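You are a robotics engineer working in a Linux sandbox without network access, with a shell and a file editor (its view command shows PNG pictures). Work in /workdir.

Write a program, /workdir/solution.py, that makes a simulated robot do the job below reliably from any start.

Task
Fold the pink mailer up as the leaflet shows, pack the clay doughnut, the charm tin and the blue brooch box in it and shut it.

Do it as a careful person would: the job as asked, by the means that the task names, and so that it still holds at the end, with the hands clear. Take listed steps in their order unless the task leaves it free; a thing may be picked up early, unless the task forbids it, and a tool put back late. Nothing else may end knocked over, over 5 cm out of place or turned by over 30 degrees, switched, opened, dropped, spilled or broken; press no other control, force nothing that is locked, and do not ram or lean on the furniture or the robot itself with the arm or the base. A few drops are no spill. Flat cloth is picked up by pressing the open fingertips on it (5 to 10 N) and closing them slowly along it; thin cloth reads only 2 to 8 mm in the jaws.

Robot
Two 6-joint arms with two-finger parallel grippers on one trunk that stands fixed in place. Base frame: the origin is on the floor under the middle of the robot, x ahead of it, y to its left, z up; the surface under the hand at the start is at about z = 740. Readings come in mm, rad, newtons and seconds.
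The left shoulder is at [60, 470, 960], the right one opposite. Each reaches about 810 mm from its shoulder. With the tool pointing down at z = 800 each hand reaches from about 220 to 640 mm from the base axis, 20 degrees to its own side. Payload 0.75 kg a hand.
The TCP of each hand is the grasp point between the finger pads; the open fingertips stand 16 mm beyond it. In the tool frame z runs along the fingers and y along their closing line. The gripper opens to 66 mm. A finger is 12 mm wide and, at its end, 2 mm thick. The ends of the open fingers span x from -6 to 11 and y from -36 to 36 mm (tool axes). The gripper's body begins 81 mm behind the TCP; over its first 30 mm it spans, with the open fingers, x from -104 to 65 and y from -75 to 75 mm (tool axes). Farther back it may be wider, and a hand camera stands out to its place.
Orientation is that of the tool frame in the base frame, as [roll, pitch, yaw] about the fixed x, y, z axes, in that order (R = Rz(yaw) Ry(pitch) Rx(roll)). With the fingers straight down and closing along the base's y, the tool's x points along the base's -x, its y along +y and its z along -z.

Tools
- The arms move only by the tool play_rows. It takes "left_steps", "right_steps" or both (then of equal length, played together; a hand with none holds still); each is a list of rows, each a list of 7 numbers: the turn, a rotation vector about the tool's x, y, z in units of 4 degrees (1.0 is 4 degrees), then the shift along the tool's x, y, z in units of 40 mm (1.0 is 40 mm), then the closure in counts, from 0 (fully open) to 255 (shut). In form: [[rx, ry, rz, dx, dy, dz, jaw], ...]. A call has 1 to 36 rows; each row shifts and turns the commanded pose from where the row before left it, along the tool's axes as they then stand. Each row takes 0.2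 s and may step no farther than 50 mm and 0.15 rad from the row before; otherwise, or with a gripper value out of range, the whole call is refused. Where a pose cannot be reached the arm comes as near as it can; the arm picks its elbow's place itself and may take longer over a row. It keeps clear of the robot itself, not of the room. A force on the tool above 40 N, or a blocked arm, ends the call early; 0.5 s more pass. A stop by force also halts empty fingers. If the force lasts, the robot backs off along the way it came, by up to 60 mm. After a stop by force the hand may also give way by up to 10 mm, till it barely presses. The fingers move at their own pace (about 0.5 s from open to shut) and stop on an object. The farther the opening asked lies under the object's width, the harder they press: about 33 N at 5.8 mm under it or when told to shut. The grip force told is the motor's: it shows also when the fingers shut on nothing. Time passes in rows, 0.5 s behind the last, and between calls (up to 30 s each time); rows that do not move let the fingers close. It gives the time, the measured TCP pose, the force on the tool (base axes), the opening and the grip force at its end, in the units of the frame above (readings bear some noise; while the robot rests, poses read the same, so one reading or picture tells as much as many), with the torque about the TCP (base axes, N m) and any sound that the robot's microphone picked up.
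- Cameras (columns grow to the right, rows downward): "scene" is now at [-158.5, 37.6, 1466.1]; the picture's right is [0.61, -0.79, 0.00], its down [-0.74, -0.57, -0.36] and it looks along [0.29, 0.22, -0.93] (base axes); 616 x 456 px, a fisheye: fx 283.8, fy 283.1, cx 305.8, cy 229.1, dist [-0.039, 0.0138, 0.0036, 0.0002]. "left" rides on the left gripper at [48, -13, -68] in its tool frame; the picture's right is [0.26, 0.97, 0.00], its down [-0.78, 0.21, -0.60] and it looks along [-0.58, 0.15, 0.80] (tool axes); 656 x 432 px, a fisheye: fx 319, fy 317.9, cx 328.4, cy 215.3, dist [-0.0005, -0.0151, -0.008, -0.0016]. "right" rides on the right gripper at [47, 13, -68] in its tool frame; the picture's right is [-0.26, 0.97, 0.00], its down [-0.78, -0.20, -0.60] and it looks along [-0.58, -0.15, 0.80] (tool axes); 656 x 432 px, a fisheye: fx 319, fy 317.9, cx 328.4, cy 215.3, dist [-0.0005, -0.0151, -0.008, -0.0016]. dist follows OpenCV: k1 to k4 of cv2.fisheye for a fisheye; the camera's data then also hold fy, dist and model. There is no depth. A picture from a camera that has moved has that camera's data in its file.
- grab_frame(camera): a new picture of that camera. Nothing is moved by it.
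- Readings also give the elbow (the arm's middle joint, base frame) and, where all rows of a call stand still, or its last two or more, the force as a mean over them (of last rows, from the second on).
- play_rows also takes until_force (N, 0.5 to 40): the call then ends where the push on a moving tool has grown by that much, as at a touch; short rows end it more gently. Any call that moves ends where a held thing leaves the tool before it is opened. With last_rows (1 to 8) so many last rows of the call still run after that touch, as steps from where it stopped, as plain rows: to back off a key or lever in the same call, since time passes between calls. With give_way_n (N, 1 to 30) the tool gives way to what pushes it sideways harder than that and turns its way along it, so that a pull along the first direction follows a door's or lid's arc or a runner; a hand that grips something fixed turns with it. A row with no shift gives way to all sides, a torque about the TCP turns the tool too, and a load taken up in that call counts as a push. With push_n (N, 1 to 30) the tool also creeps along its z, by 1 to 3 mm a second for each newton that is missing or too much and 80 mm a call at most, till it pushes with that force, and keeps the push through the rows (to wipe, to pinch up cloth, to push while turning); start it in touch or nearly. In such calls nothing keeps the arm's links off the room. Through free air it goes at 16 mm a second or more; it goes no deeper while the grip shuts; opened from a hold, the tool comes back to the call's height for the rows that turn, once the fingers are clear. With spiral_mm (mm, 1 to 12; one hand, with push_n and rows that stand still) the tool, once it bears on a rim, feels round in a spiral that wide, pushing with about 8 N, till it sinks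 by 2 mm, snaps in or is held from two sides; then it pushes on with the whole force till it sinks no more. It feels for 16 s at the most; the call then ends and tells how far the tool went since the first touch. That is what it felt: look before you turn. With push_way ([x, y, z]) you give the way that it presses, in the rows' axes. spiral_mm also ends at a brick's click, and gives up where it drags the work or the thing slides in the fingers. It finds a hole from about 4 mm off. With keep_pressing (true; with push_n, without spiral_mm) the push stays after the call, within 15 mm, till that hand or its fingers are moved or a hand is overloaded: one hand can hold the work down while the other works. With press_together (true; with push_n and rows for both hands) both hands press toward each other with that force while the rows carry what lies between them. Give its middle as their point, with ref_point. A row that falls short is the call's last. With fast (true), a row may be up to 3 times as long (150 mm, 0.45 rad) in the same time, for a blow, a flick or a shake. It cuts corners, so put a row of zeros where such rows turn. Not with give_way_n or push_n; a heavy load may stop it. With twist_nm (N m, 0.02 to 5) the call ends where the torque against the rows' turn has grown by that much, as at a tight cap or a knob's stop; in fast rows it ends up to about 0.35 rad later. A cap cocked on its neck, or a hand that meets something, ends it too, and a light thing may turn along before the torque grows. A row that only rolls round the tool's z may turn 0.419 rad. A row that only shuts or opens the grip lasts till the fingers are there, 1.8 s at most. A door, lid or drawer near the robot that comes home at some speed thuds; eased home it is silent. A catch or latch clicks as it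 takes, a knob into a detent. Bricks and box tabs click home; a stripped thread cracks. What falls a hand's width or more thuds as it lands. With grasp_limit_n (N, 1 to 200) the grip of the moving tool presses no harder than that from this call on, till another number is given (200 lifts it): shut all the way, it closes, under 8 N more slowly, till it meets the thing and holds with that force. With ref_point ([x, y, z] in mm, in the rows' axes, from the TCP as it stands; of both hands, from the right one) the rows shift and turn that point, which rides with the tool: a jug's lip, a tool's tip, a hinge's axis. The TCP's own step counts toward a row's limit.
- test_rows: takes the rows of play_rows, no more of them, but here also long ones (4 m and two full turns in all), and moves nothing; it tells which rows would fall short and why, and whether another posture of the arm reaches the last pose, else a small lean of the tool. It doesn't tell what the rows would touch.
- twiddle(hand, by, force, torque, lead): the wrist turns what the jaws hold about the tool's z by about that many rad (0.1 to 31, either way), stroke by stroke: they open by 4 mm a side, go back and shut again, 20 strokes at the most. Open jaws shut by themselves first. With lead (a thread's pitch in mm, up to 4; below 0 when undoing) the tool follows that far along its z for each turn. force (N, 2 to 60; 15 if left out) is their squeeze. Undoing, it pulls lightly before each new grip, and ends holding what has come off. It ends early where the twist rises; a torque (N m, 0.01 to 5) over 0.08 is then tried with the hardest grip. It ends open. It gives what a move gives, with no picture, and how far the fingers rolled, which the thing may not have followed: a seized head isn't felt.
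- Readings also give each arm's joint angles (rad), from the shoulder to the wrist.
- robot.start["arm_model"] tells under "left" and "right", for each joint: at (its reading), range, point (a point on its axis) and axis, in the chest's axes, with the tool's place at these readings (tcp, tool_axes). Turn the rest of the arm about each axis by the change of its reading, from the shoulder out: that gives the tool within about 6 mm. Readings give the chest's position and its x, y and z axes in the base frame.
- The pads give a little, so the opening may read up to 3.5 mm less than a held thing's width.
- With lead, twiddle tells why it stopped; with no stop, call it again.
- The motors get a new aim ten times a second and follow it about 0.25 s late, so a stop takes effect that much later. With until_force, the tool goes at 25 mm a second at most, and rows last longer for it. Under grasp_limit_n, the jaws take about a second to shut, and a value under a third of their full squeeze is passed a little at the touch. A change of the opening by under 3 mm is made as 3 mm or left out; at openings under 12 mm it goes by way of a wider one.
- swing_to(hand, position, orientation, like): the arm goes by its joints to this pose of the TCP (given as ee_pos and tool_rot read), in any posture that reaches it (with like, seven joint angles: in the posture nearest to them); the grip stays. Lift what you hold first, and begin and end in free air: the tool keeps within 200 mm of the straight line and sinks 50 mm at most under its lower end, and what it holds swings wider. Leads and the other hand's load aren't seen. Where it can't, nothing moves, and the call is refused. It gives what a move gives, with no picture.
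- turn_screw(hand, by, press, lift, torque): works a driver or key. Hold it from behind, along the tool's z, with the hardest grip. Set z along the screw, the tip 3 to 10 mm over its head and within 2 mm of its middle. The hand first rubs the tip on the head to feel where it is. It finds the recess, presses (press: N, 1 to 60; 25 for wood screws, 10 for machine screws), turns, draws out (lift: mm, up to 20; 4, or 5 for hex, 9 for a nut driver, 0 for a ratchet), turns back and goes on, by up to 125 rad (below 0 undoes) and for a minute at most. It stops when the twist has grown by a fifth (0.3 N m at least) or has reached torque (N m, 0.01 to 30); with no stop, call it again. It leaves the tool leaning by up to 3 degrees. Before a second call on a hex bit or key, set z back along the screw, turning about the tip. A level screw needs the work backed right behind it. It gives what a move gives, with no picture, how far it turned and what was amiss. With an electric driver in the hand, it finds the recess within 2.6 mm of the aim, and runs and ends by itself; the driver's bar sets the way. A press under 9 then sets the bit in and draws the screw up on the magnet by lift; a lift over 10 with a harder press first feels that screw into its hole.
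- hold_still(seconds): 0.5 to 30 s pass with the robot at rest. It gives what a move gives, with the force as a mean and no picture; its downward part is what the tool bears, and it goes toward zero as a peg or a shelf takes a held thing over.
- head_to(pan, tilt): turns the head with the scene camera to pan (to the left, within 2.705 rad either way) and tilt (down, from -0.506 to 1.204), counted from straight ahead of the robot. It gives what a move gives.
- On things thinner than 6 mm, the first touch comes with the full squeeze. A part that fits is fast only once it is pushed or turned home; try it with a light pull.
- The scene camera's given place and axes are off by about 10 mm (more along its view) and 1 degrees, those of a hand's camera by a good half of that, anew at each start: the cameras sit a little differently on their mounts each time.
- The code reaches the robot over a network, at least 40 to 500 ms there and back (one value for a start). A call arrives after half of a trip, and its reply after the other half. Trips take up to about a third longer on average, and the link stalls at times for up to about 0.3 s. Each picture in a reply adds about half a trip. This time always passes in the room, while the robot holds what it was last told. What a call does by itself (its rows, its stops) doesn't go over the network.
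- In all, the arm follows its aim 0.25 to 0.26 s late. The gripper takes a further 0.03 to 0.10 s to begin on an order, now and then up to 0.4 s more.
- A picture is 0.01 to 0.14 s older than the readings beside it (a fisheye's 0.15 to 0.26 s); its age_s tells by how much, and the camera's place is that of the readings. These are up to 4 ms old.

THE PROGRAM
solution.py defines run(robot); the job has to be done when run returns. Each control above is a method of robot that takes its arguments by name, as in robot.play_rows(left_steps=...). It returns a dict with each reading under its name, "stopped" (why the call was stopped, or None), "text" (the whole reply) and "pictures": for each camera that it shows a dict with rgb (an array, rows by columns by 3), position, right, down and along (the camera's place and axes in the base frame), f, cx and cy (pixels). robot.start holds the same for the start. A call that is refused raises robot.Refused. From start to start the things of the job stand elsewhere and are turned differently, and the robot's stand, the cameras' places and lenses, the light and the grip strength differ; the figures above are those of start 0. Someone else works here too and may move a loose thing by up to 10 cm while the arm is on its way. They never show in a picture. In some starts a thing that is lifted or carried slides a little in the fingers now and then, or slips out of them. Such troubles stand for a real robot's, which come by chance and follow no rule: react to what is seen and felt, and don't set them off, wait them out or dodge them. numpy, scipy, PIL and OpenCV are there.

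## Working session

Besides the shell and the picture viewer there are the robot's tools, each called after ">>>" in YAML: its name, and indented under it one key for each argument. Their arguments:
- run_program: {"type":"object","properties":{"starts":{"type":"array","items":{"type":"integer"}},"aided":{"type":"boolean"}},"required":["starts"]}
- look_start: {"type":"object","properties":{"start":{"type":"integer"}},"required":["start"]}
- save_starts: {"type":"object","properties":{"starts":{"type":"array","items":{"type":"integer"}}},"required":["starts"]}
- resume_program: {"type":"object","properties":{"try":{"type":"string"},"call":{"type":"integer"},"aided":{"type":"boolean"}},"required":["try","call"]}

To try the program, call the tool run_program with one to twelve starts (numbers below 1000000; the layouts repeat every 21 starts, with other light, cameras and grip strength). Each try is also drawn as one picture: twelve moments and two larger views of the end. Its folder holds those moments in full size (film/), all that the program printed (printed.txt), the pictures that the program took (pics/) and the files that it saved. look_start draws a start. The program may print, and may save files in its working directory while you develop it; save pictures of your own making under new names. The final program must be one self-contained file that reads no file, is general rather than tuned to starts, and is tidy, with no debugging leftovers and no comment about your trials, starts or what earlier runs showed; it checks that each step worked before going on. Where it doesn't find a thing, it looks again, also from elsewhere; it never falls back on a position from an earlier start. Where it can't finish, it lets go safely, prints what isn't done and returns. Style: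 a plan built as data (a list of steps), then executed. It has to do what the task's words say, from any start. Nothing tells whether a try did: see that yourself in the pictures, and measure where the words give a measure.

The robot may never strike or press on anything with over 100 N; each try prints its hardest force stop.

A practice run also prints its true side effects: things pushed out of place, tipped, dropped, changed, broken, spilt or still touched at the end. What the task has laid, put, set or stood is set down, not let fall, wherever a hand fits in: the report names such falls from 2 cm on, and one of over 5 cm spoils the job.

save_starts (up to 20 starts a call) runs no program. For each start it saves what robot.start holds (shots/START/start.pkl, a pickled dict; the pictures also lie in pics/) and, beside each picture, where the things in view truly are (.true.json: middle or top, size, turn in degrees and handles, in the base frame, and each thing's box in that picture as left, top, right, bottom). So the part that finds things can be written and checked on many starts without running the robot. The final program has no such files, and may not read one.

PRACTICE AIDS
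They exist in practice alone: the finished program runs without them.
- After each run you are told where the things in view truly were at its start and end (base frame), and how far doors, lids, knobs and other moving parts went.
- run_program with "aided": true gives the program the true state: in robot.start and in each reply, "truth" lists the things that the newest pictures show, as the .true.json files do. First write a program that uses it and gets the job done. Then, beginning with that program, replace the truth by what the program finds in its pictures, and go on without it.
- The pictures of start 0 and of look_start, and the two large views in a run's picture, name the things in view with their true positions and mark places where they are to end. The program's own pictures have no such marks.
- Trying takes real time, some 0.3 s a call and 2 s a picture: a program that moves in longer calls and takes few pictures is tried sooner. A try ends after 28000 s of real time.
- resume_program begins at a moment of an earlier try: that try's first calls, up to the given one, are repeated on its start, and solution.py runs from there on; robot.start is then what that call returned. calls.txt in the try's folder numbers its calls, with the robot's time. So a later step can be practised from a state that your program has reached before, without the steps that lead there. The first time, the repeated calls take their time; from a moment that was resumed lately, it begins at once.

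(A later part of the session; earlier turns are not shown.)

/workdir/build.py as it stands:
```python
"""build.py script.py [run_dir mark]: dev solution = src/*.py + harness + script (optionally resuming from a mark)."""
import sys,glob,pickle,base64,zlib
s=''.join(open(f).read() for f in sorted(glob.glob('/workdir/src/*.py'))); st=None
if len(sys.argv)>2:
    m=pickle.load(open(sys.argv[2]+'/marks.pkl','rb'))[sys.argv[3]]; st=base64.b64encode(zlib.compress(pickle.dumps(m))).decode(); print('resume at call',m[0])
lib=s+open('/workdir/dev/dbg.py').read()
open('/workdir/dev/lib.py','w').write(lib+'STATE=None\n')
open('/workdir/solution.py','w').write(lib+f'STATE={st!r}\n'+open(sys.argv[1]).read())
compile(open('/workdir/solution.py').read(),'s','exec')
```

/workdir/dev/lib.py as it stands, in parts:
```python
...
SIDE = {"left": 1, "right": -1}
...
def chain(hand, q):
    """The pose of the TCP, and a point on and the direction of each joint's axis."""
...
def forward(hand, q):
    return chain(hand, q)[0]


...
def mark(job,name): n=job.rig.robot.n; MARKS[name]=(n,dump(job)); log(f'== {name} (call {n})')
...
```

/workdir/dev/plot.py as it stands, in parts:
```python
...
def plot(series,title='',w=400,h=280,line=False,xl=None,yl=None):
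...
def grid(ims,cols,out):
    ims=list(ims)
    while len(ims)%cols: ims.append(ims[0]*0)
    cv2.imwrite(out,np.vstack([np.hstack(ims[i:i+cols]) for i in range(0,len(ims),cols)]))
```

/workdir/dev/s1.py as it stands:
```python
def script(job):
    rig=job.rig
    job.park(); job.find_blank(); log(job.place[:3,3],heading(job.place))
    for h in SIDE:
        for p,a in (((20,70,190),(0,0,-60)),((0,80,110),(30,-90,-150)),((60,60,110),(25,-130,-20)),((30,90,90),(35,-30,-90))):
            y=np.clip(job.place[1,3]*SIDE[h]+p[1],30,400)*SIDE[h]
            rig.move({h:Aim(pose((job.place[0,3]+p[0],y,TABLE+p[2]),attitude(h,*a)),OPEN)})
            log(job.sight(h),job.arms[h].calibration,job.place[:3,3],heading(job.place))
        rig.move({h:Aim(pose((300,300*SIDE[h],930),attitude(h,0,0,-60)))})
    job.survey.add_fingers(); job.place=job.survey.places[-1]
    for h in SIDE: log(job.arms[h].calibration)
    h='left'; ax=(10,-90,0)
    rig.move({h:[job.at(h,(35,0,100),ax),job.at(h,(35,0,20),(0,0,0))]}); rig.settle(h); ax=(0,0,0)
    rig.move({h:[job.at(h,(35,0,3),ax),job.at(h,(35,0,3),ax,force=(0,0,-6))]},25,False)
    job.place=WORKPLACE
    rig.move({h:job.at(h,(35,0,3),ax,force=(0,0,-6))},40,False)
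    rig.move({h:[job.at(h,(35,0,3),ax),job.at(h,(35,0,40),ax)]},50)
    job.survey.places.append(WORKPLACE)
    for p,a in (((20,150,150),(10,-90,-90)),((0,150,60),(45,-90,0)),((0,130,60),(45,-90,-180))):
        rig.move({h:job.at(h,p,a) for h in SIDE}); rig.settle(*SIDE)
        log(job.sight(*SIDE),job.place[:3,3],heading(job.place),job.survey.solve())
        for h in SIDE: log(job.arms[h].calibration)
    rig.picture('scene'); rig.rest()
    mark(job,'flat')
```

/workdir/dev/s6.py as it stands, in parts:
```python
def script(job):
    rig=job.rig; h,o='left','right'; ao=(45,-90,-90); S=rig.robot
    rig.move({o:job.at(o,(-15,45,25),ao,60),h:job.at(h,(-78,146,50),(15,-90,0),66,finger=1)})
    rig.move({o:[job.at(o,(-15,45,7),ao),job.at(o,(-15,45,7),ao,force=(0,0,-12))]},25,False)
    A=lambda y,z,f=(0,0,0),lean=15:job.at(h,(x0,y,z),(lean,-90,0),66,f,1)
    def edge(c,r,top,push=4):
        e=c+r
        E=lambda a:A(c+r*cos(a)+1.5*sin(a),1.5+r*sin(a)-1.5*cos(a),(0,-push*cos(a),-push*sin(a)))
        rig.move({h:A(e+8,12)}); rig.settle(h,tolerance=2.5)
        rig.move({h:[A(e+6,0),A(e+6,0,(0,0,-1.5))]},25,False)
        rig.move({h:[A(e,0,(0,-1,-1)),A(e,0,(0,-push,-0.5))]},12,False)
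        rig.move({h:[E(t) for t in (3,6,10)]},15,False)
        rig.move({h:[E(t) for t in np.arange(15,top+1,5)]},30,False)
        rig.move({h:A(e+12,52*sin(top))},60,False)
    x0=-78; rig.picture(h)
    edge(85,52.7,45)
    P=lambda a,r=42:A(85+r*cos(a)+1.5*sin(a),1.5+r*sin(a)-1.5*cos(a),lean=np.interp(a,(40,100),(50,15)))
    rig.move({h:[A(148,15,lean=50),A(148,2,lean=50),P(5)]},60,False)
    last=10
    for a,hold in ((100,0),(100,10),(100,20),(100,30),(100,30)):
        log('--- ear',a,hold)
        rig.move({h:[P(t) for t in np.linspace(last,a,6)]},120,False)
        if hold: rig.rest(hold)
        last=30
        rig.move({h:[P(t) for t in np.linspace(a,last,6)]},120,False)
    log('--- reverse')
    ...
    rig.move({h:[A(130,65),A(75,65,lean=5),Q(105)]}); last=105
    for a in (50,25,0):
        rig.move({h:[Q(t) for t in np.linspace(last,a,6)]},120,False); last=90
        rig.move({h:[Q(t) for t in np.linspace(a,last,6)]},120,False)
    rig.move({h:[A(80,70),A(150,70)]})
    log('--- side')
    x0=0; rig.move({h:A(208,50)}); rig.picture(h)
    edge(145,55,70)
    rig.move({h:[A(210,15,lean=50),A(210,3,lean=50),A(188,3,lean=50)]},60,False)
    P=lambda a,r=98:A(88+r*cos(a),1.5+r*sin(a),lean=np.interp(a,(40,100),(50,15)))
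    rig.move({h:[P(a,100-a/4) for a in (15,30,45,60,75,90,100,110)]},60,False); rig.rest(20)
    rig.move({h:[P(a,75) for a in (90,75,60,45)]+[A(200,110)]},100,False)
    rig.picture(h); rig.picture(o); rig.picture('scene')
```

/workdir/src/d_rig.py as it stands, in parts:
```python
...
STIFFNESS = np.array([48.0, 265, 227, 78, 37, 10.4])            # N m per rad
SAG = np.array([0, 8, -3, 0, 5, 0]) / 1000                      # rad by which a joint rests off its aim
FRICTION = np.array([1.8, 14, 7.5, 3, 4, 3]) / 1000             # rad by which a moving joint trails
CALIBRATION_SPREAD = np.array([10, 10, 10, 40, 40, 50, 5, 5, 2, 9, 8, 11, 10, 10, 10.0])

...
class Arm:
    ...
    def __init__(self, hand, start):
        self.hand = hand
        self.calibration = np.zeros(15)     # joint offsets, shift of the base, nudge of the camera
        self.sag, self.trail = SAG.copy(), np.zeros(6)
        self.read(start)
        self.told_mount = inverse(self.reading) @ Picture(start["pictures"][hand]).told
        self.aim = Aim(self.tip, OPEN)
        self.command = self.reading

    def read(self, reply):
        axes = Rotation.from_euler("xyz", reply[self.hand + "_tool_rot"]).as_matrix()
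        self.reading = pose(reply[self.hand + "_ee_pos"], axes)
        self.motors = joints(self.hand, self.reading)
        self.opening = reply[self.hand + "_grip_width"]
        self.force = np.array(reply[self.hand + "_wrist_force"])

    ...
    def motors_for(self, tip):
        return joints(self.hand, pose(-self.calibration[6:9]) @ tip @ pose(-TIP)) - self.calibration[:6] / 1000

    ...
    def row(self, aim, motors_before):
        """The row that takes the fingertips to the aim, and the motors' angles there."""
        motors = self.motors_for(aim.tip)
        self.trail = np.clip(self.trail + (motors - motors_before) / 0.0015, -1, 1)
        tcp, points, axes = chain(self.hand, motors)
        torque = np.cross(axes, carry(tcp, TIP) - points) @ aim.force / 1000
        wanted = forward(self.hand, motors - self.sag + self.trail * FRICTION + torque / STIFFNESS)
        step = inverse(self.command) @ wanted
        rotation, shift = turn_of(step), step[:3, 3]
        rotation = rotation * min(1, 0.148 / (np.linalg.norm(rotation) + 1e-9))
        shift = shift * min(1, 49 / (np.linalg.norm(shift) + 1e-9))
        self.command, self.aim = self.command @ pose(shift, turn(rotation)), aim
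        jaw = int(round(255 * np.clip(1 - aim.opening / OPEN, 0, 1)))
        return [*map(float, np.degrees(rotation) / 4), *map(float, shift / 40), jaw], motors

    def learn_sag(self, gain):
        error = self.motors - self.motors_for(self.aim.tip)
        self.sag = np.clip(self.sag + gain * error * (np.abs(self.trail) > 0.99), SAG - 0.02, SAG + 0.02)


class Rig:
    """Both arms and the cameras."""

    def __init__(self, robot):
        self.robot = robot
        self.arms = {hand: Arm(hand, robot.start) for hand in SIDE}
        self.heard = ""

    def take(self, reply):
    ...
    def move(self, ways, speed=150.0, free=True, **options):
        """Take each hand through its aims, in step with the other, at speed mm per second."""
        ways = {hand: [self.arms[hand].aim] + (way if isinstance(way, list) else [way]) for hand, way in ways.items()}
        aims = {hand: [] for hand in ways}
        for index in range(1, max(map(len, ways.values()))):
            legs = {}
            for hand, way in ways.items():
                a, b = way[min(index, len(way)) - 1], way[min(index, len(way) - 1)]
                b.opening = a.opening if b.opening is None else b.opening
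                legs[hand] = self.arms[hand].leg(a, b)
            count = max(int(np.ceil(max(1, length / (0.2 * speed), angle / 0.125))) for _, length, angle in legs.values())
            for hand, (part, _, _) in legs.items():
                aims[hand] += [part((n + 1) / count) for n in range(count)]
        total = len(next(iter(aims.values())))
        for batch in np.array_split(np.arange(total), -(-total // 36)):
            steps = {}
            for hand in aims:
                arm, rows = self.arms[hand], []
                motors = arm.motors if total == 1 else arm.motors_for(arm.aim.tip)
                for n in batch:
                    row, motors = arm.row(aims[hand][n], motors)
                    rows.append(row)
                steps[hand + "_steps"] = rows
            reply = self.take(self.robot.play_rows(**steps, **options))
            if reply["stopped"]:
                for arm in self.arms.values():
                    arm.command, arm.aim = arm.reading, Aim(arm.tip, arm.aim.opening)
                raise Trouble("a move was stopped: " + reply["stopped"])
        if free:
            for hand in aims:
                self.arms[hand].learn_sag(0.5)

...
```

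View /tmp/a.png

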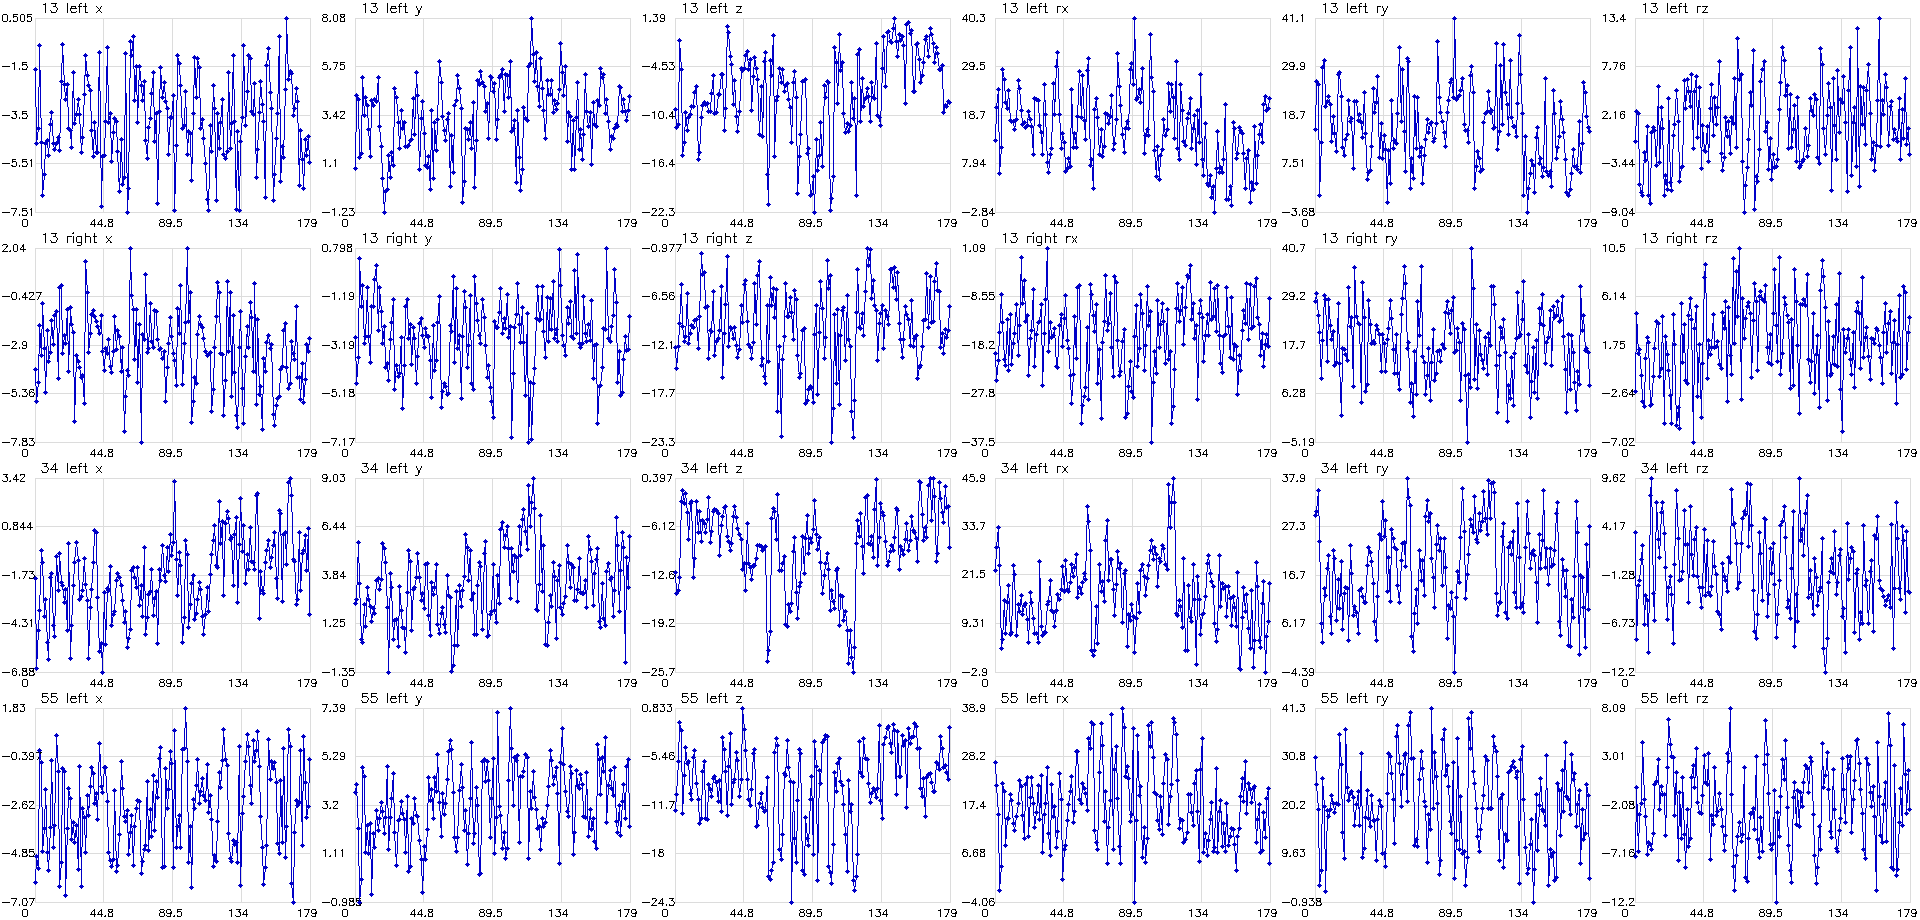

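```bash
cd /workdir; cat > dev/an12.py <<'EOF'
import pickle,numpy as np,sys
sys.path.insert(0,'dev'); from plot import *; from lib import *
def grav(h,q):
    tcp,p,a=chain(h,q); ms=[(0.8,(p[1]+p[2])/2*1.0,2),(0.75,(p[2]+p[3])/2,3),(0.75,p[3]+tcp[:3,2]*85,6)]
    return sum(m*np.cross(a,c-p)[:,2]*-9.81/1000*(np.arange(6)<k) for m,c,k in ms)
ims=[]
for s in (13,34,55):
  for h in SIDE:
    D=pickle.load(open(f'runs/013_start{s}/fric.pkl','rb'))
    R=[d for d in D if d[0]==h]; qa,qb,m0,m1,ja,F,T=[np.array([d[i] for d in R]) for i in (3,4,5,6,7,8,9)]; n=np.array([d[2] for d in R]); g=np.arange(len(R))//60
    G=np.array([grav(h,q) for q in qb]); v=(qb-qa)/(0.2*n[:,None]); res=np.zeros_like(qb); out=[]
    for j in range(6):
        def f(p):
            b=p[0]+p[1]*G[:,j]; fr=p[2]*(1+p[5]*(abs(G[:,j])-abs(G[:,j]).mean())); d=1000*(m0-qb)[:,j]-b
            e=b+np.clip(d*p[4],-fr,fr)+p[3]*np.tanh(v[:,j]/0.08)*(abs(d)>fr)
            return np.r_[e-1000*(m1-qb)[:,j],p[1]*.3,p[5]*3]
        r=least_squares(f,[0,0,6,0,1,0]); res[:,j]=r.fun[:-2]; out.append(np.r_[r.x[:4],10*r.x[4:],res[:,j].std()])
    C=np.array([np.cross(a,t[:3,3]-p).T@r/1000 for (t,p,a),r in zip([chain(h,q) for q in qb],res)])
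    print(s,h,'cart rms',C.std(0),'lag1',[round(np.corrcoef(C[1:,k],C[:-1,k])[0,1],2) for k in range(3)]); 
    for j in (0,1,2,4): print('  ',j,out[j],end='')
    print()
    if h=='left':
        for j in (0,1,2): ims.append(plot([(1000*(qb-m0)[n==k,j],res[n==k,j]) for k in (1,2,4,8)],f'{s} res j{j}',xl=(-60,60)))
        ims.append(plot([(np.arange(180),C[:,k]) for k in range(3)],'cart',line=True))
print(G.mean(0),G.std(0))
grid(ims,4,'/tmp/a.png')
EOF
python3 dev/an12.py
```

```text
13 left cart rms [0.8 0.9 0.9] lag1 [np.float64(0.33), np.float64(0.28), np.float64(0.21)]
   0 [-0.2 -0.   4.6  3.4  7.5  0.   2.3]   1 [-10.8   3.9  14.3   1.3   8.9   0.9   2.2]   2 [15.9 -2.2  4.8 -1.1  5.9  1.8  3.1]   4 [-0.   4.4  3.3 -2.   5.8 -0.5  3.1]
13 right cart rms [0.8 0.7 0.7] lag1 [np.float64(0.03), np.float64(0.19), np.float64(-0.04)]
   0 [-0.5  0.   2.9  1.9  6.3  0.   2.2]   1 [ 3.2  2.8 11.9 -1.3  9.6  0.9  1.5]   2 [ 4.1  0.8  6.3 -1.   7.5  1.   2.7]   4 [-0.9 -1.8  3.1 -2.6  3.1 -0.7  2.9]
34 left cart rms [1.3 1.3 1.1] lag1 [np.float64(0.46), np.float64(0.49), np.float64(0.26)]
   0 [3.5 0.  5.8 2.3 7.9 0.  3.5]   1 [-6.8  4.4 13.5 -0.5  8.9  1.2  1.9]   2 [-6.4  3.4  8.4  3.3  6.4 -0.5  3.5]   4 [ 2.6 -0.5  3.5 -3.1  8.5  1.7  3.1]
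34 right cart rms [0.8 0.8 1. ] lag1 [np.float64(0.28), np.float64(0.41), np.float64(0.31)]
   0 [2.  0.  3.4 3.  4.9 0.  2.1]   1 [-11.1   4.7  13.9   0.4   9.2   0.8   2.1]   2 [ 2.5  0.7  7.1 -0.2  5.9 -0.6  2.8]   4 [ 1.8 23.6  2.8 -1.9  6.5  1.6  3.3]
55 left cart rms [0.8 0.8 0.8] lag1 [np.float64(0.45), np.float64(0.45), np.float64(0.11)]
   0 [2.4 0.  4.9 3.6 7.5 0.  2.1]   1 [-5.3  4.  12.6 -0.2  8.9  1.3  1.8]   2 [ 6.9 -1.1  5.3 -1.6  7.  -0.4  2.4]   4 [ 3.9  7.4  3.  -2.6  6.  -1.4  2.9]
55 right cart rms [0.8 0.8 0.8] lag1 [np.float64(0.13), np.float64(0.41), np.float64(0.11)]
   0 [-0.6 -0.   3.1  2.5  5.2  0.   2. ]   1 [-3.3  3.3 12.4  0.5  9.3  1.4  1.7]   2 [11.7 -1.   6.4 -2.1  8.1 -0.9  2.5]   4 [-0.4  0.9  3.5 -2.2  5.8 -1.6  2.5]
[ 0.   5.6  2.5 -0.1 -0.1  0. ] [0.  1.1 0.6 0.1 0.2 0. ]
```

View /tmp/a.png

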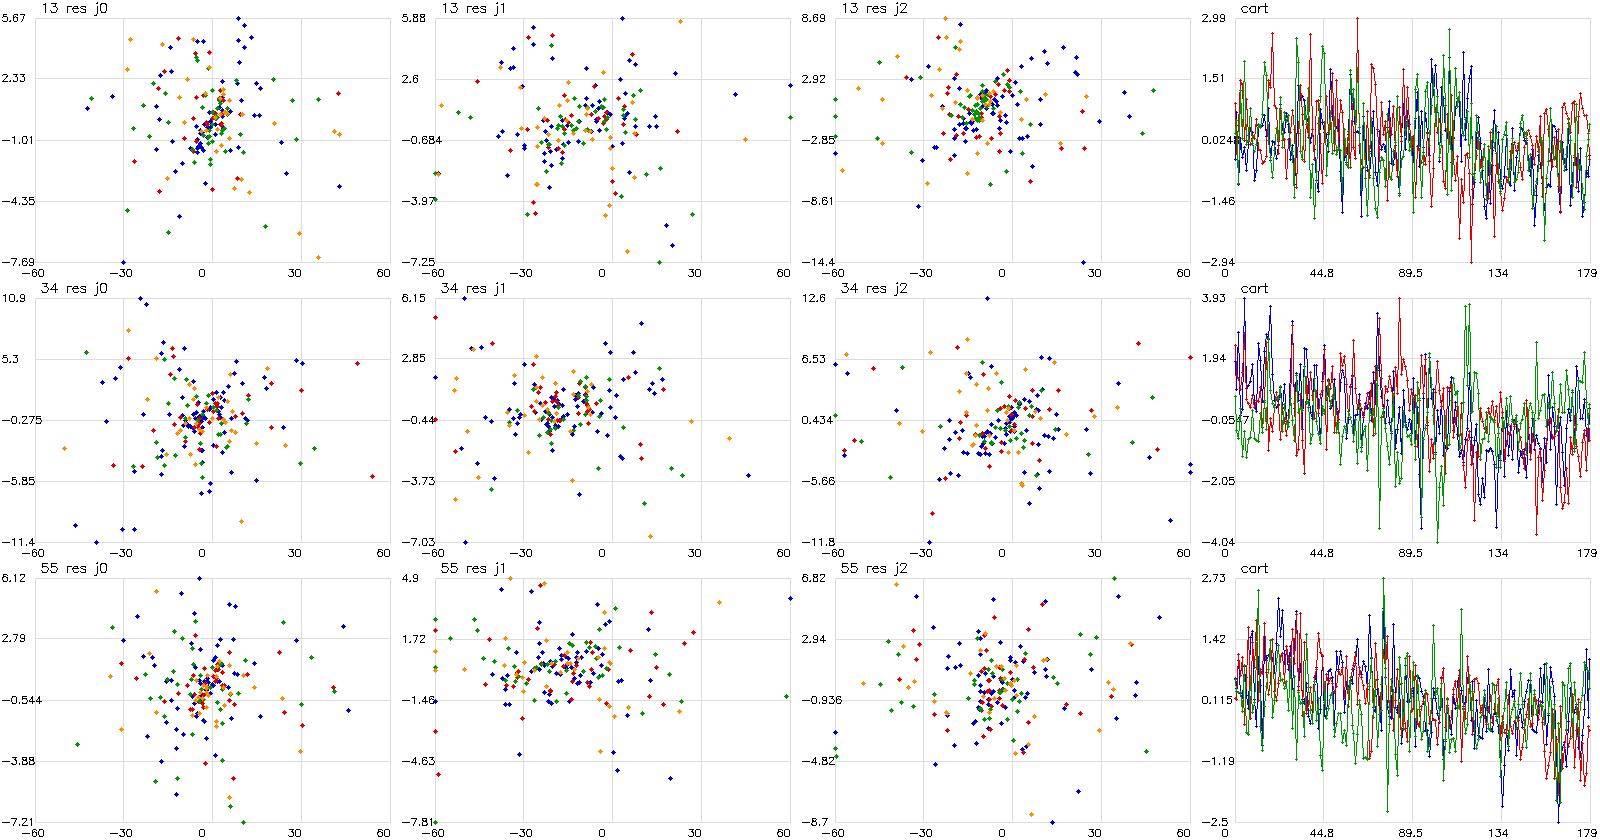

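```bash
cd /workdir; python3 - <<'EOF'
s=open('src/d_rig.py').read()
s=s.replace('''SAG = np.array([0, 8, -3, 0, 5, 0]) / 1000                      # rad by which a joint rests off its aim
FRICTION = np.array([1.8, 14, 7.5, 3, 4, 3]) / 1000             # rad by which a moving joint trails
''','''SAG = np.array([0, 3.6, 1.5, 5, 6, 0]) / 1000                   # rad that a joint sinks per N m of weight
FRICTION = np.array([2.8, 5, 5, 3, 4, 3]) / 1000                # rad by which an unloaded joint trails
FRICTION_GROWTH = np.array([0, 0.28, 0.15, 0, 0, 0])            # per N m of weight
''')
s=s.replace('''        self.sag, self.trail = SAG.copy(), np.zeros(6)
''','''        self.trail = np.zeros(6)            # the way that each joint last moved, from -1 to 1
        self.habits = np.c_[np.zeros(6), FRICTION]      # each joint's offset and friction, learnt on the way
        self.doubt = np.array([np.diag([0.008, 0.15 * f]) ** 2 for f in FRICTION])
''')
s=s.replace('''        wanted = forward(self.hand, motors - self.sag + self.trail * FRICTION + torque / STIFFNESS)
''','''        load, terms = self.lag_terms(motors)
        wanted = forward(self.hand, motors - SAG * load + (terms * self.habits).sum(1) + torque / STIFFNESS)
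''')
a=s.index('    def learn_sag'); b=s.index('class Rig')
s=s[:a]+'''    def lag_terms(self, motors):
        """The arm's weight on each joint, and the factors of its offset and its friction."""
        tcp, points, axes = chain(self.hand, motors)
        links = ((7.8, points[1:3].mean(0), 2), (7.4, points[2:4].mean(0), 3), (7.4, points[3] + 85 * tcp[:3, 2], 6))
        load = -sum(weight * np.cross(axes, middle - points)[:, 2] * (np.arange(6) < borne_by)
                    for weight, middle, borne_by in links) / 1000
        return load, np.c_[np.ones(6), self.trail * (1 + FRICTION_GROWTH * np.abs(load))]

    def learn(self):
        """One step of a Kalman filter for each joint, after a move that ended in free air."""
        motors = self.motors_for(self.aim.tip)
        _, terms = self.lag_terms(motors)
        self.doubt[:, 0, 0] += 0.0009 ** 2
        spread = np.einsum("jab,jb->ja", self.doubt, terms)
        noise = np.where(np.abs(self.trail) > 0.99, 0.0028, 0.02)
        gain = spread / ((spread * terms).sum(1) + noise ** 2)[:, None]
        self.habits += gain * np.clip(motors - self.motors, -0.02, 0.02)[:, None]
        self.doubt -= gain[:, :, None] * spread[:, None]


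'''+s[b:]
s=s.replace('self.arms[hand].learn_sag(0.5)','self.arms[hand].learn()')
s=s.replace('''            for hand, (part, _, _) in legs.items():
                aims[hand] += [part((n + 1) / count) for n in range(count)]
''','''            stages = list(np.arange(1, count + 1) / count)
            if index == last and max(length for _, length, _ in legs.values()) > 5 * count:
                stages.insert(-1, 1 - 0.25 / count)
            for hand, (part, _, _) in legs.items():
                aims[hand] += [part(t) for t in stages]
''').replace('''        for index in range(1, max(map(len, ways.values()))):
''','''        last = max(map(len, ways.values())) - 1
        for index in range(1, last + 1):
''')
open('src/d_rig.py','w').write(s)
s=open('dev/s6.py').read()
s=s.replace("A(148,2,lean=50),P(5)","A(148,6,lean=50),P(9)").replace("A(210,3,lean=50),A(188,3,lean=50)","A(210,7,lean=50),A(188,7,lean=50)")
s=s.replace('''        rig.move({h:[A(e+6,0),A(e+6,0,(0,0,-1.5))]},25,False)
        rig.move({h:[A(e,0,(0,-1,-1)),A(e,0,(0,-push,-0.5))]},12,False)
''','''        rig.move({h:A(e+4,0)},25,False)
        rig.move({h:[A(e,0,(0,-push,0)),A(e,0.5,(0,-push,0)),A(e,1,(0,-push,0))]},12,False)
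''')
s=open('dev/s1.py').read().replace("    mark(job,'flat')","    mark(job,'flat'); script2(job)")+s.replace('def script(','def script2(')
open('dev/s6.py','w').write(s)
EOF
python3 build.py dev/s6.py
```

```text
(no output)
```

>>> run_program:
  starts: [13,34]
  aided: true

```text
start 13: the program ran to its end; ended at 295 s after 104 calls; force stops 0; side effects: mailer is still touched; picture: runs/014_start13/film.png
truly, at the start (base frame, mm): pink mailer middle [334.0, 77.0, 741.0], turned -100.0 degrees; clay doughnut middle [431.0, -231.0, 749.0], turned 68.0 degrees; pink mailer inside top [338.0, 76.0, 743.0], turned -100.0 degrees; charm tin middle [610.0, -134.0, 750.0], turned -156.0 degrees; blue brooch box middle [458.0, 366.0, 750.0], turned 113.0 degrees; pink mailer left outer wall middle [354.0, 190.0, 741.0], turned to -0.0 degrees (shut 90.0, open 0.0); pink mailer left front ear middle [272.0, 198.0, 741.0], turned to -0.0 degrees (shut 90.0, open 0.0); pink mailer right inner wall middle [305.0, -95.0, 741.0], turned to 0.0 degrees (shut 90.0, open 0.0); pink mailer right wall top middle [310.0, -66.0, 741.0], turned to 0.0 degrees (shut 90.0, open 0.0); pink mailer left wall top middle [359.0, 219.0, 741.0], turned to 0.0 degrees (shut 90.0, open 0.0); pink mailer right outer wall middle [315.0, -37.0, 741.0], turned to -0.0 degrees (shut 90.0, open 0.0); pink mailer right back ear middle [396.0, -45.0, 741.0], turned to 0.0 degrees (shut 90.0, open 0.0); pink mailer front wall middle [253.0, 91.0, 741.0], turned to 0.0 degrees (shut 90.0, open 0.0); pink mailer left inner wall middle [364.0, 248.0, 741.0], turned to 0.0 degrees (shut 90.0, open 0.0); pink mailer left back ear middle [433.0, 171.0, 741.0], turned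 to 0.0 degrees (shut 90.0, open 0.0); pink mailer back wall middle [416.0, 63.0, 741.0], turned to -0.0 degrees (shut 90.0, open 0.0)
truly, at the end (base frame, mm): pink mailer middle [342.0, 18.0, 741.0], turned -96.0 degrees; clay doughnut middle [431.0, -231.0, 749.0], turned 68.0 degrees; pink mailer inside top [346.0, 18.0, 743.0], turned -96.0 degrees; charm tin middle [610.0, -134.0, 750.0], turned -156.0 degrees; blue brooch box middle [458.0, 366.0, 750.0], turned 113.0 degrees; pink mailer right outer wall middle [331.0, -96.0, 742.0], turned to 0.0 degrees (shut 90.0, open 0.0); pink mailer left inner wall middle [354.0, 137.0, 819.0], turned to 5.7 degrees (shut 90.0, open 0.0); pink mailer right front ear middle [250.0, -83.0, 742.0], turned to 0.0 degrees (shut 90.0, open 0.0); pink mailer front wall middle [260.0, 26.0, 742.0], turned to 0.0 degrees (shut 90.0, open 0.0); pink mailer right wall top middle [328.0, -126.0, 742.0], turned to -0.0 degrees (shut 90.0, open 0.0); pink mailer left wall top middle [354.0, 134.0, 790.0], turned to 21.0 degrees (shut 90.0, open 0.0); pink mailer right back ear middle [412.0, -99.0, 742.0], turned to 0.0 degrees (shut 90.0, open 0.0); pink mailer back wall middle [425.0, 10.0, 741.0], turned to -0.0 degrees (shut 90.0, open 0.0); pink mailer right inner wall middle [325.0, -155.0, 742.0], turned to -0.0 degrees (shut 90.0, open 0.0); pink mailer left outer wall middle [352.0, 120.0, 764.0], turned to 58.6 degrees (shut 90.0, open 0.0); pink mailer left front ear middle [272.0, 134.0, 750.0], turned to 19.5 degrees (shut 90.0, open 0.0)
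truly, parts that move: pink mailer left outer wall turns from 90 (shut) to 0 (open) degrees: -0 at the start, -0 to 101.7 on the way, 58.6 at the end; pink mailer left front ear turns from 90 (shut) to 0 (open) degrees: -0 at the start, -0 to 104.2 on the way, 19.5 at the end; pink mailer right inner wall turns from 90 (shut) to 0 (open) degrees: 0 at the start, 0 to 0 on the way, -0 at the end; pink mailer right wall top turns from 90 (shut) to 0 (open) degrees: 0 at the start, 0 to 0 on the way, -0 at the end; pink mailer left wall top turns from 90 (shut) to 0 (open) degrees: 0 at the start, 0 to 46.1 on the way, 21 at the end; pink mailer right outer wall turns from 90 (shut) to 0 (open) degrees: -0 at the start, -0 to -0 on the way, 0 at the end; pink mailer right back ear turns from 90 (shut) to 0 (open) degrees: 0 at the start, 0 to 0 on the way, 0 at the end; pink mailer front wall turns from 90 (shut) to 0 (open) degrees: 0 at the start, 0 to 0 on the way, 0 at the end

start 34: the program ran to its end; ended at 299 s after 107 calls; force stops 0; side effects: mailer is still touched; picture: runs/014_start34/film.png
truly, at the start (base frame, mm): pink mailer middle [334.0, 77.0, 741.0], turned -100.0 degrees; clay doughnut middle [431.0, -231.0, 749.0], turned 68.0 degrees; pink mailer inside top [338.0, 76.0, 743.0], turned -100.0 degrees; charm tin middle [610.0, -134.0, 750.0], turned -156.0 degrees; blue brooch box middle [458.0, 366.0, 750.0], turned 113.0 degrees; pink mailer left inner wall middle [364.0, 248.0, 741.0], turned to 0.0 degrees (shut 90.0, open 0.0); pink mailer left wall top middle [359.0, 219.0, 741.0], turned to 0.0 degrees (shut 90.0, open 0.0); pink mailer left outer wall middle [354.0, 190.0, 741.0], turned to -0.0 degrees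 (shut 90.0, open 0.0); pink mailer left back ear middle [433.0, 171.0, 741.0], turned to 0.0 degrees (shut 90.0, open 0.0); pink mailer left front ear middle [272.0, 198.0, 741.0], turned to -0.0 degrees (shut 90.0, open 0.0); pink mailer left lid wing middle [514.0, 144.0, 741.0], turned to 0.0 degrees (shut 90.0, open 0.0); pink mailer back wall middle [416.0, 63.0, 741.0], turned to -0.0 degrees (shut 90.0, open 0.0); pink mailer front wall middle [253.0, 91.0, 741.0], turned to 0.0 degrees (shut 90.0, open 0.0); pink mailer lid middle [496.0, 49.0, 741.0], turned to -0.0 degrees (shut 90.0, open 0.0); pink mailer right inner wall middle [305.0, -95.0, 741.0], turned to 0.0 degrees (shut 90.0, open 0.0); pink mailer right wall top middle [310.0, -66.0, 741.0], turned to 0.0 degrees (shut 90.0, open 0.0)
truly, at the end (base frame, mm): pink mailer middle [339.0, 13.0, 741.0], turned -95.0 degrees; clay doughnut middle [431.0, -231.0, 749.0], turned 68.0 degrees; pink mailer inside top [343.0, 13.0, 743.0], turned -95.0 degrees; charm tin middle [610.0, -134.0, 750.0], turned -156.0 degrees; blue brooch box middle [458.0, 366.0, 750.0], turned 113.0 degrees; pink mailer right outer wall middle [329.0, -101.0, 742.0], turned to 0.0 degrees (shut 90.0, open 0.0); pink mailer right front ear middle [248.0, -89.0, 742.0], turned to 0.0 degrees (shut 90.0, open 0.0); pink mailer front wall middle [256.0, 20.0, 742.0], turned to 0.0 degrees (shut 90.0, open 0.0); pink mailer right wall top middle [326.0, -131.0, 742.0], turned to -0.0 degrees (shut 90.0, open 0.0); pink mailer right back ear middle [411.0, -103.0, 742.0], turned to 0.0 degrees (shut 90.0, open 0.0); pink mailer back wall middle [421.0, 6.0, 741.0], turned to -0.0 degrees (shut 90.0, open 0.0); pink mailer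 right inner wall middle [324.0, -160.0, 742.0], turned to -0.0 degrees (shut 90.0, open 0.0); pink mailer left inner wall middle [353.0, 187.0, 742.0], turned to -0.2 degrees (shut 90.0, open 0.0); pink mailer left wall top middle [351.0, 158.0, 742.0], turned to -0.4 degrees (shut 90.0, open 0.0); pink mailer left outer wall middle [348.0, 128.0, 742.0], turned to 0.7 degrees (shut 90.0, open 0.0); pink mailer left back ear middle [429.0, 116.0, 742.0], turned to 0.0 degrees (shut 90.0, open 0.0)
truly, parts that move: pink mailer left inner wall turns from 90 (shut) to 0 (open) degrees: 0 at the start, -0.2 to 1.2 on the way, -0.2 at the end; pink mailer left wall top turns from 90 (shut) to 0 (open) degrees: 0 at the start, -0.4 to 1.5 on the way, -0.4 at the end; pink mailer left outer wall turns from 90 (shut) to 0 (open) degrees: -0 at the start, -0 to 2.1 on the way, 0.7 at the end; pink mailer left back ear turns from 90 (shut) to 0 (open) degrees: 0 at the start, 0 to 0 on the way, 0 at the end; pink mailer left front ear turns from 90 (shut) to 0 (open) degrees: -0 at the start, -0 to 5.3 on the way, 0 at the end; pink mailer left lid wing turns from 90 (shut) to 0 (open) degrees: 0 at the start, 0 to 0 on the way, 0 at the end; pink mailer back wall turns from 90 (shut) to 0 (open) degrees: -0 at the start, -0 to -0 on the way, -0 at the end; pink mailer front wall turns from 90 (shut) to 0 (open) degrees: 0 at the start, 0 to 0 on the way, 0 at the end
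```

```bash
cd /workdir; cat runs/014_start13/log.txt | sed 's/ w66.0//g; s/M\[[^]]*\]a[-0-9]*//' | cut -c1-130; sed -n '/== flat/,$p' runs/014_start34/log.txt | sed 's/.*M\[/M[/' | cut -c1-100 | uniq
```

```text
1 t2   
2 t4   
3 t5   
[332.  84. 740.] -9.0
5 t8 L[  8.7  73.1 189.2] miss[ 0.   0.8 -0.8] F[-5  6 -2]   
6 t10   
True [  0.1  -0.    0.3 -23.8  16.4  -0.1   0.    0.    0.1   0.1   0.1  -2.8   1.   -1.2  -0.9] [324.3  68.4 740. ] -15.315460153
8 t14 L[-22.3  76.6 111.2] miss[-1.3 -0.2  1.2] F[1 0 3]   
9 t15   
True [ -0.    0.7   5.3 -21.7  15.3 -86.5  -0.   -0.    0.2   9.   -0.5  -4.   -4.6  -2.5  -5.8] [326.   74.4 740. ] -10.249905128
11 t20 L[ 49.3  69.1 112. ] miss[ 0.8 -0.7  2. ] F[-6  3  1]   
12 t21   
True [  0.    0.6   5.6 -22.   15.7 -83.2   0.    0.    0.4   9.   -0.6  -3.6  -5.3  -3.1  -6.1] [325.4  74.4 740. ] -10.443993449
14 t24 L[11.5 93.7 90.7] miss[-1.7  0.1  0.7] F[ 4 -4 -3]   
15 t25   
True [  0.    0.4   5.5 -22.5  16.9 -81.2   0.    0.    1.    8.9  -0.8  -2.8  -5.7  -2.9  -5.9] [324.9  74.  740. ] -10.568367525
17 t28 L[-63.1 216.6 191.7] miss[ 2.5 -1.5  1.7] F[-1  1 -4]   
18 t32 R[ 37.9 -98.5 190.1] miss[-0.8  0.3  0.1] F[-6 -9 -2]   
19 t33   
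True [ 12.5  -7.2  -2.2  19.    8.3 -15.9  -4.6  -3.6   3.3   3.9   1.9  -8.7   3.2   9.6  -2.4] [324.9  74.2 740. ] -10.569773640
21 t37 R[  20.1 -102.   113.1] miss[1.  0.3 3.1] F[2 3 2]   
22 t38   
True [ -1.2  -6.4  -0.2  14.9   4.8 -42.7  -1.7  -2.3   0.2  -0.4   9.1 -12.8   5.    9.3   3.8] [329.6  78.4 740. ] -10.113096755
24 t43 R[ 79.9 -97.7 111.7] miss[ 1.5 -1.8  1.7] F[-9 -8 -1]   
25 t44   
True [ -1.9  -6.3   5.   14.8   1.6 -45.1  -1.8  -1.2   0.5   0.7   8.2 -14.    2.7   9.    3.6] [330.2  77.6 740. ] -10.041569268
27 t48 R[  47.3 -100.8   90.6] miss[-1.   0.1  0.6] F[0 2 2]   
28 t49   
True [ -2.2  -4.    4.1  14.2   1.  -46.4  -1.8  -1.    1.4   0.9   8.2 -14.1   2.6   9.7   4. ] [330.4  77.6 740. ] -10.013278389
30 t53 R[  36.8 -377.7  190.3] miss[ 0.9 -0.8  0.3] F[ 4  3 -2]   
[  8.9  -3.4   9.  -23.9  16.8 -88.6   1.8   0.8  -0.2   8.2  -0.1  -3.3  -5.6  -6.2   0.2]
[ -1.8  -5.9   6.   14.6   1.3 -41.1  -1.8  -0.8   0.2   0.8   7.6 -14.9   2.2  12.9  -0.8]
31 t57 L[34.6  1.7 21.5] miss[-0.   1.8  1.5] F[-4  8  2]   
32 t58 L[34.4  1.4 19.9] miss[-0.4  1.5 -0.1] F[-4  6  1]   
33 t58 L[35.3  0.6 20.3] miss[0.4 0.6 0.3] F[-4  7  1]   
34 t60 L[35.3 -0.3  4.7] miss[ 0.3 -0.4  1.7] F[-1  3 14] w65.6   
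35 t63 L[47.6  7.7  5.3] miss[12.6  7.7  2.3] F[-4 12 12] w64.9   
36 t64 L[33.8 -4.  44.9] miss[-1.2 -4.   4.9] F[ 2 -2 -4]   
37 t68 L[ 20.8 149.7 152.8] miss[ 0.8 -0.3  2.8] F[ 5 -6 -1] R[  17.7 -150.4  149.6] miss[-2.3 -0.4 -0.4] F[-4 -4  1]   
38 t69 L[ 18.8 151.5 148.6] miss[-1.2  1.5 -1.4] F[ 1 -1  3] R[  19.5 -149.9  149. ] miss[-0.5  0.1 -1. ] F[-4 -5 -1]   
39 t70 L[ 20.1 149.7 149.6] miss[ 0.1 -0.3 -0.4] F[-4  5 -1]   
40 t71   
True [335.4  16.8 740. ] -5.6757517278134 0.4011728586392499
[  9.2  -3.7   9.2 -23.5  16.8 -89.2   1.8   0.7  -0.3   8.2  -0.   -3.3  -5.3  -6.6   0.4]
[ -2.   -5.    5.4  14.7   1.5 -42.2  -1.8  -0.7   0.5   0.8   7.6 -15.    2.   12.9  -0.6]
43 t76 L[  0.5 148.7  57.9] miss[ 0.3 -1.4 -2.1] F[ 1 -1  3] R[   0.5 -148.5   60.4] miss[0.7 1.4 0.4] F[1 1 2]   
44 t77 L[  0.2 150.   60.4] miss[ 0.2 -0.1  0.4] F[ 5 -2 -5] R[  -0.1 -149.3   61.4] miss[-0.1  0.7  1.4] F[ 4  2 -5]   
45 t78 R[  -0.7 -151.2   58.9] miss[-0.8 -1.1 -1.1] F[0 0 2]   
46 t79 R[  -0.3 -150.1   60. ] miss[-0.3 -0.   0. ] F[-4 -3  2]   
47 t80   
True [335.9  15.8 740. ] -5.626064450609715 0.4976646187248279
[ 10.7  -2.5   8.8 -24.4  16.5 -87.3   1.7  -0.2   0.1   8.2  -0.1  -3.2  -5.8  -5.7   0. ]
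[ -3.6  -7.8   9.3  13.    1.8 -42.8  -1.7   0.2   0.2   1.1   7.5 -15.1   0.8  14.2  -1.1]
50 t87 L[  1.9 130.1  58.5] miss[ 1.9 -0.1 -1.5] F[ 1  1 -2] R[   0.2 -129.2   60. ] miss[0.3 0.8 0. ] F[-4 -3  2]   
51 t88 L[ -0.5 129.8  60.1] miss[-0.5 -0.2  0.1] F[ 4 -2 -4]   
52 t89   
True [335.8  15.9 740. ] -5.596101246443607 0.5308447351428169
[ 11.3  -2.4   9.  -23.7  16.2 -87.6   1.7  -0.5   0.1   8.3  -0.1  -3.4  -5.8  -6.5  -0.5]
[ -4.1  -8.2   9.2  13.1   2.  -43.7  -1.7   0.5  -0.1   1.1   7.5 -15.2   1.2  14.2  -1.3]
56 t92   
== flat (call 56)
57 t96 L[-40.4 123.3  60.3] miss[-1.4  1.4  1.2] F[ 0  0 -4] R[ -7.5 -88.4  43.9] miss[-0.2 -0.9  1.5] F[-3 -4  2] w59.8   
58 t101 L[-77.6 113.7  61.2] miss[ 0.3 -0.5  2.7] F[-2  2 -2] R[-14.6 -46.4  27.1] miss[ 0.3 -1.4  2.1] F[-3 -4  3] w59.8   
59 t102 R[-15.  -45.5   7.5] miss[-0.  -0.5  0.5] F[ -7 -10  24] w59.8   
61 t104 L[-78.9 114.7  18.9] miss[-0.8  1.  -1.7] F[1 0 3]   
62 t105 L[-77.9 111.5  10.2] miss[0.2 1.7 1.6] F[-5  9 16]   
63 t106 L[-77.2 105.5  10.9] miss[ 0.7 -0.4  1.3] F[ 3  2 -5]   
64 t108 L[-77.  105.   18.2] miss[ 1.  -0.4  0.5] F[ 1  4 -6]  Lfe=8 
65 t110 L[-77.   92.1  46.4] miss[1.1 0.5 0.1] F[ 0  4 -2]  Lfe=43 
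66 t111 L[-76.9 116.4  46.3] miss[ 1.  -1.5  1. ] F[ 3 -5 -4]  Lfe=17 
67 t114 L[-77.6 106.4  30.6] miss[ 0.5  0.9 -1.3] F[-2  4  2]  Lfe=17 
--- ear 100 0
68 t116 L[-78.7  49.2  51.2] miss[-0.6  1.9 -0.4] F[-3  6  1]  Lfe=99 
69 t119 L[-79.6 101.3  46. ] miss[-1.6  0.5 -0.5] F[ 1 -2  2]  Lfe=49 
--- ear 100 10
70 t122 L[-78.4  49.3  51.1] miss[-0.2  2.  -0.6] F[-3  6  1]  Lfe=100 
71 t133  Lfe=101 
72 t136 L[-79.4 100.8  45.5] miss[-1.4  0.  -1. ] F[ 1 -1  3]  Lfe=59 
--- ear 100 20
73 t138 L[-78.4  48.3  50.2] miss[-0.3  1.1 -1.4] F[-3  6  1]  Lfe=101 
74 t159  Lfe=103 
75 t162 L[-79.  101.3  46.9] miss[-1.   0.5  0.5] F[ 0 -2  2]  Lfe=60 
--- ear 100 30
76 t165 L[-78.1  47.9  52.1] miss[-0.1  0.6  0.4] F[-3  6  1]  Lfe=102 
77 t196  Lfe=104 
78 t198 L[-79.4 101.   46.8] miss[-1.3  0.2  0.3] F[ 0 -1  3]  Lfe=61 
--- ear 100 30
79 t201 L[-79.2  48.   52. ] miss[-1.2  0.8  0.3] F[-4  6  1]  Lfe=102 
80 t232  Lfe=104 
81 t235 L[-78.8 100.6  46. ] miss[-0.8 -0.2 -0.5] F[ 1 -1  2]  Lfe=61 
--- reverse
82 t237 L[-77.6  37.6  46.2] miss[ 0.4 -0.4  1.6] F[-2  5  2]  Lfe=61 
83 t239 L[-80.   76.3  38.7] miss[-2.   0.1  1.2] F[ 4 -6 -3]  Lfe=51 
84 t241 L[-79.   50.3  46.2] miss[-0.8  1.7 -0.2] F[-2  6  1]  Lfe=50 
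85 t243 L[-78.6  88.5  23.4] miss[-0.6 -0.1 -0.1] F[ 1 -1  3]  Lfe=23 
86 t245 L[-78.   48.4  47.4] miss[-0.  -0.3  1. ] F[-3  5  1]  Lfe=43 
87 t247 L[-80.   94.1   7.3] miss[-2.   0.2  1.4] F[0 0 7]   
88 t249 L[-78.1  50.4  47. ] miss[0.1 1.8 0.7] F[-2  5  1]  Lfe=19 
89 t251 L[-78.7 120.1  80.5] miss[-0.5  2.1  2. ] F[ 2 -5 -3]  Lfe=19 
--- side
90 t253 L[ -0.5 175.9  56.5] miss[-0.6 -0.1 -2.1] F[-5  3  2]  Lfe=19 
92 t254 L[ -1.5 176.8  21.8] miss[-1.5  0.8  1.3] F[ 1 -1  2]  Lfe=19 
93 t256 L[ -0.9 172.9   9.5] miss[-0.8  0.9  1. ] F[-3  2  4]  Lfe=19 
94 t257 L[  0.1 168.9  10.6] miss[0.2 0.7 1.1] F[-1  6 -1]  Lfe=20 
95 t258 L[  0.2 168.7  17. ] miss[ 0.4  1.1 -1.1] F[ 1  6 -5]  Lfe=20 Lo=2 Lt=2 Li=1 
96 t262 L[  0.5 138.5  60.5] miss[ 1.   5.1 -0.7] F[-5  8  5]  Lfe=20 Lt=46 Li=18 
97 t263 L[  1.6 179.7  59.1] miss[ 1.5 -0.6  1.7] F[ 5 -4 -3]  Lfe=20 Lt=19 Li=4 
98 t266 L[ -1.1 167.5  31.5] miss[-1.   0.8 -0.8] F[-3  1  4]  Lfe=20 Lt=18 Li=4 
99 t270 L[ 1.7 31.5 79.8] miss[ 1.7 -0.   1.6] F[-4  6  3]  Lfe=20 Lo=98 Lt=38 Li=12 
100 t291  Lfe=20 Lo=102 Lt=33 Li=10 
101 t295 L[ -0.6 168.4 120.6] miss[-0.6  0.3  2. ] F[ 1  0 -4]  Lfe=20 Lo=59 Lt=21 Li=6 
== end (call 104)
real 350 cpu 8
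== flat (call 59)
M[338, 14, 742]a-5  
M[338, 14, 741]a-5  
M[338, 14, 741]a-5 Lfe=5 
M[338, 14, 741]a-5  
--- ear 100 0
M[338, 14, 741]a-5  
--- ear 100 10
M[338, 14, 741]a-5  
--- ear 100 20
M[338, 14, 741]a-5  
--- ear 100 30
M[338, 14, 741]a-5  
--- ear 100 30
M[338, 14, 741]a-5  
--- reverse
M[338, 14, 741]a-5  
--- side
M[338, 14, 741]a-5  
M[338, 13, 741]a-5  
M[338, 13, 741]a-5 Lo=2 Lt=2 Li=1 
M[338, 13, 741]a-5 Lo=1 
M[339, 13, 741]a-5 Lo=1 
== end (call 107)
real 313 cpu 8
```

```bash
cd /workdir
sed -n '/== flat/,$p' runs/014_start34/log.txt | sed 's/ w66.0//g; s/M\[[^]]*\]a[-0-9]*//' | cut -c1-130 | sed -n '2,12p;42,52p'; grep -A2 '^True' runs/014_start34/log.txt | tail -3; ls runs/014_start34/pics | tail -8
```

```text
60 t99 L[-37.5 121.6  59.7] miss[ 1.3 -0.7  0.5] F[ 2  0 -4] R[ -6.6 -88.2  44. ] miss[ 0.7 -0.9  1.6] F[-3 -3  4] w59.8   
61 t104 L[-77.5 114.7  59.3] miss[0.5 0.5 0.7] F[-1  2 -2] R[-14.8 -46.1  25.1] miss[ 0.1 -1.2  0.1] F[-3 -4  3] w59.8   
62 t106 R[-15.1 -46.8   7.7] miss[-0.3 -1.8  0.7] F[ 0 -2 16] w60.2   
64 t107 L[-78.6 113.9  20.3] miss[-0.6  0.1 -0.3] F[ 1 -1  3]   
65 t108 L[-78.3 111.3  10.4] miss[-0.2  1.4  1.9] F[-4  9 11]   
66 t110 L[-78.3 103.9  11.9] miss[-0.4 -1.9  2.4] F[-1  8 -3]   
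67 t111 L[-78.4 103.7  16.6] miss[-0.6 -1.6 -1.1] F[ 1  5 -6]  Lfe=5 
68 t113 L[-81.4  88.9  45.1] miss[-3.6 -2.2 -1.1] F[ 0  0 -4]   
69 t115 L[-76.5 115.7  45.6] miss[ 1.3 -2.2  0.3] F[ 3 -5 -4]   
70 t117 L[-78.2 105.   32.1] miss[-0.3 -0.4  0.3] F[-1  2  2]   
--- ear 100 0
95 t258 L[  1.6 177.   20.8] miss[1.7 0.8 0.3] F[ 2 -1  3]   
96 t259 L[  0.1 172.8   9.5] miss[0.2 0.7 0.9] F[-5  4  6]   
97 t260 L[ -1.  165.8  10.6] miss[-1.2 -2.2  1.1] F[ 2  6 -2]   
98 t262 L[ -1.  166.2  16.9] miss[-1.1 -1.3 -1.2] F[ 1  5 -5]  Lo=2 Lt=2 Li=1 
99 t265 L[ -4.4 131.8  59.5] miss[-4.5 -1.1 -1.7] F[-4  4  1]  Lo=1 
100 t267 L[  0.  178.   57.8] miss[-0.2 -2.1  0.4] F[ 5 -5 -3]  Lo=1 
101 t269 L[ -1.4 167.   32.2] miss[-1.4  0.3 -0.1] F[-3  1  3]  Lo=1 
102 t274 L[ 1.1 31.9 79.3] miss[1.2 0.5 1.2] F[-4  6  1]  Lo=1 
103 t295  Lo=1 
104 t298 L[ -0.3 167.7 118.8] miss[-0.3 -0.4  0.3] F[ 0  0 -5]  Lo=1 
== end (call 107)
True [334.6  13.6 740. ] -5.02212898660889 0.5327460764792834
[ 10.1  -0.2   6.2 -24.   15.9 -89.1   1.5  -0.1   0.4  -6.1  -2.3   7.7   4.    5.1 -15.4]
[ -4.   -8.9  10.   13.3   2.  -42.2  -1.5   0.1  -0.6   2.7   0.8   5.1  -7.8  -5.1 -15.8]
116_left.json
116_left.png
129_left.json
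129_left.png
130_right.json
130_right.png
131_scene.json
131_scene.png
```

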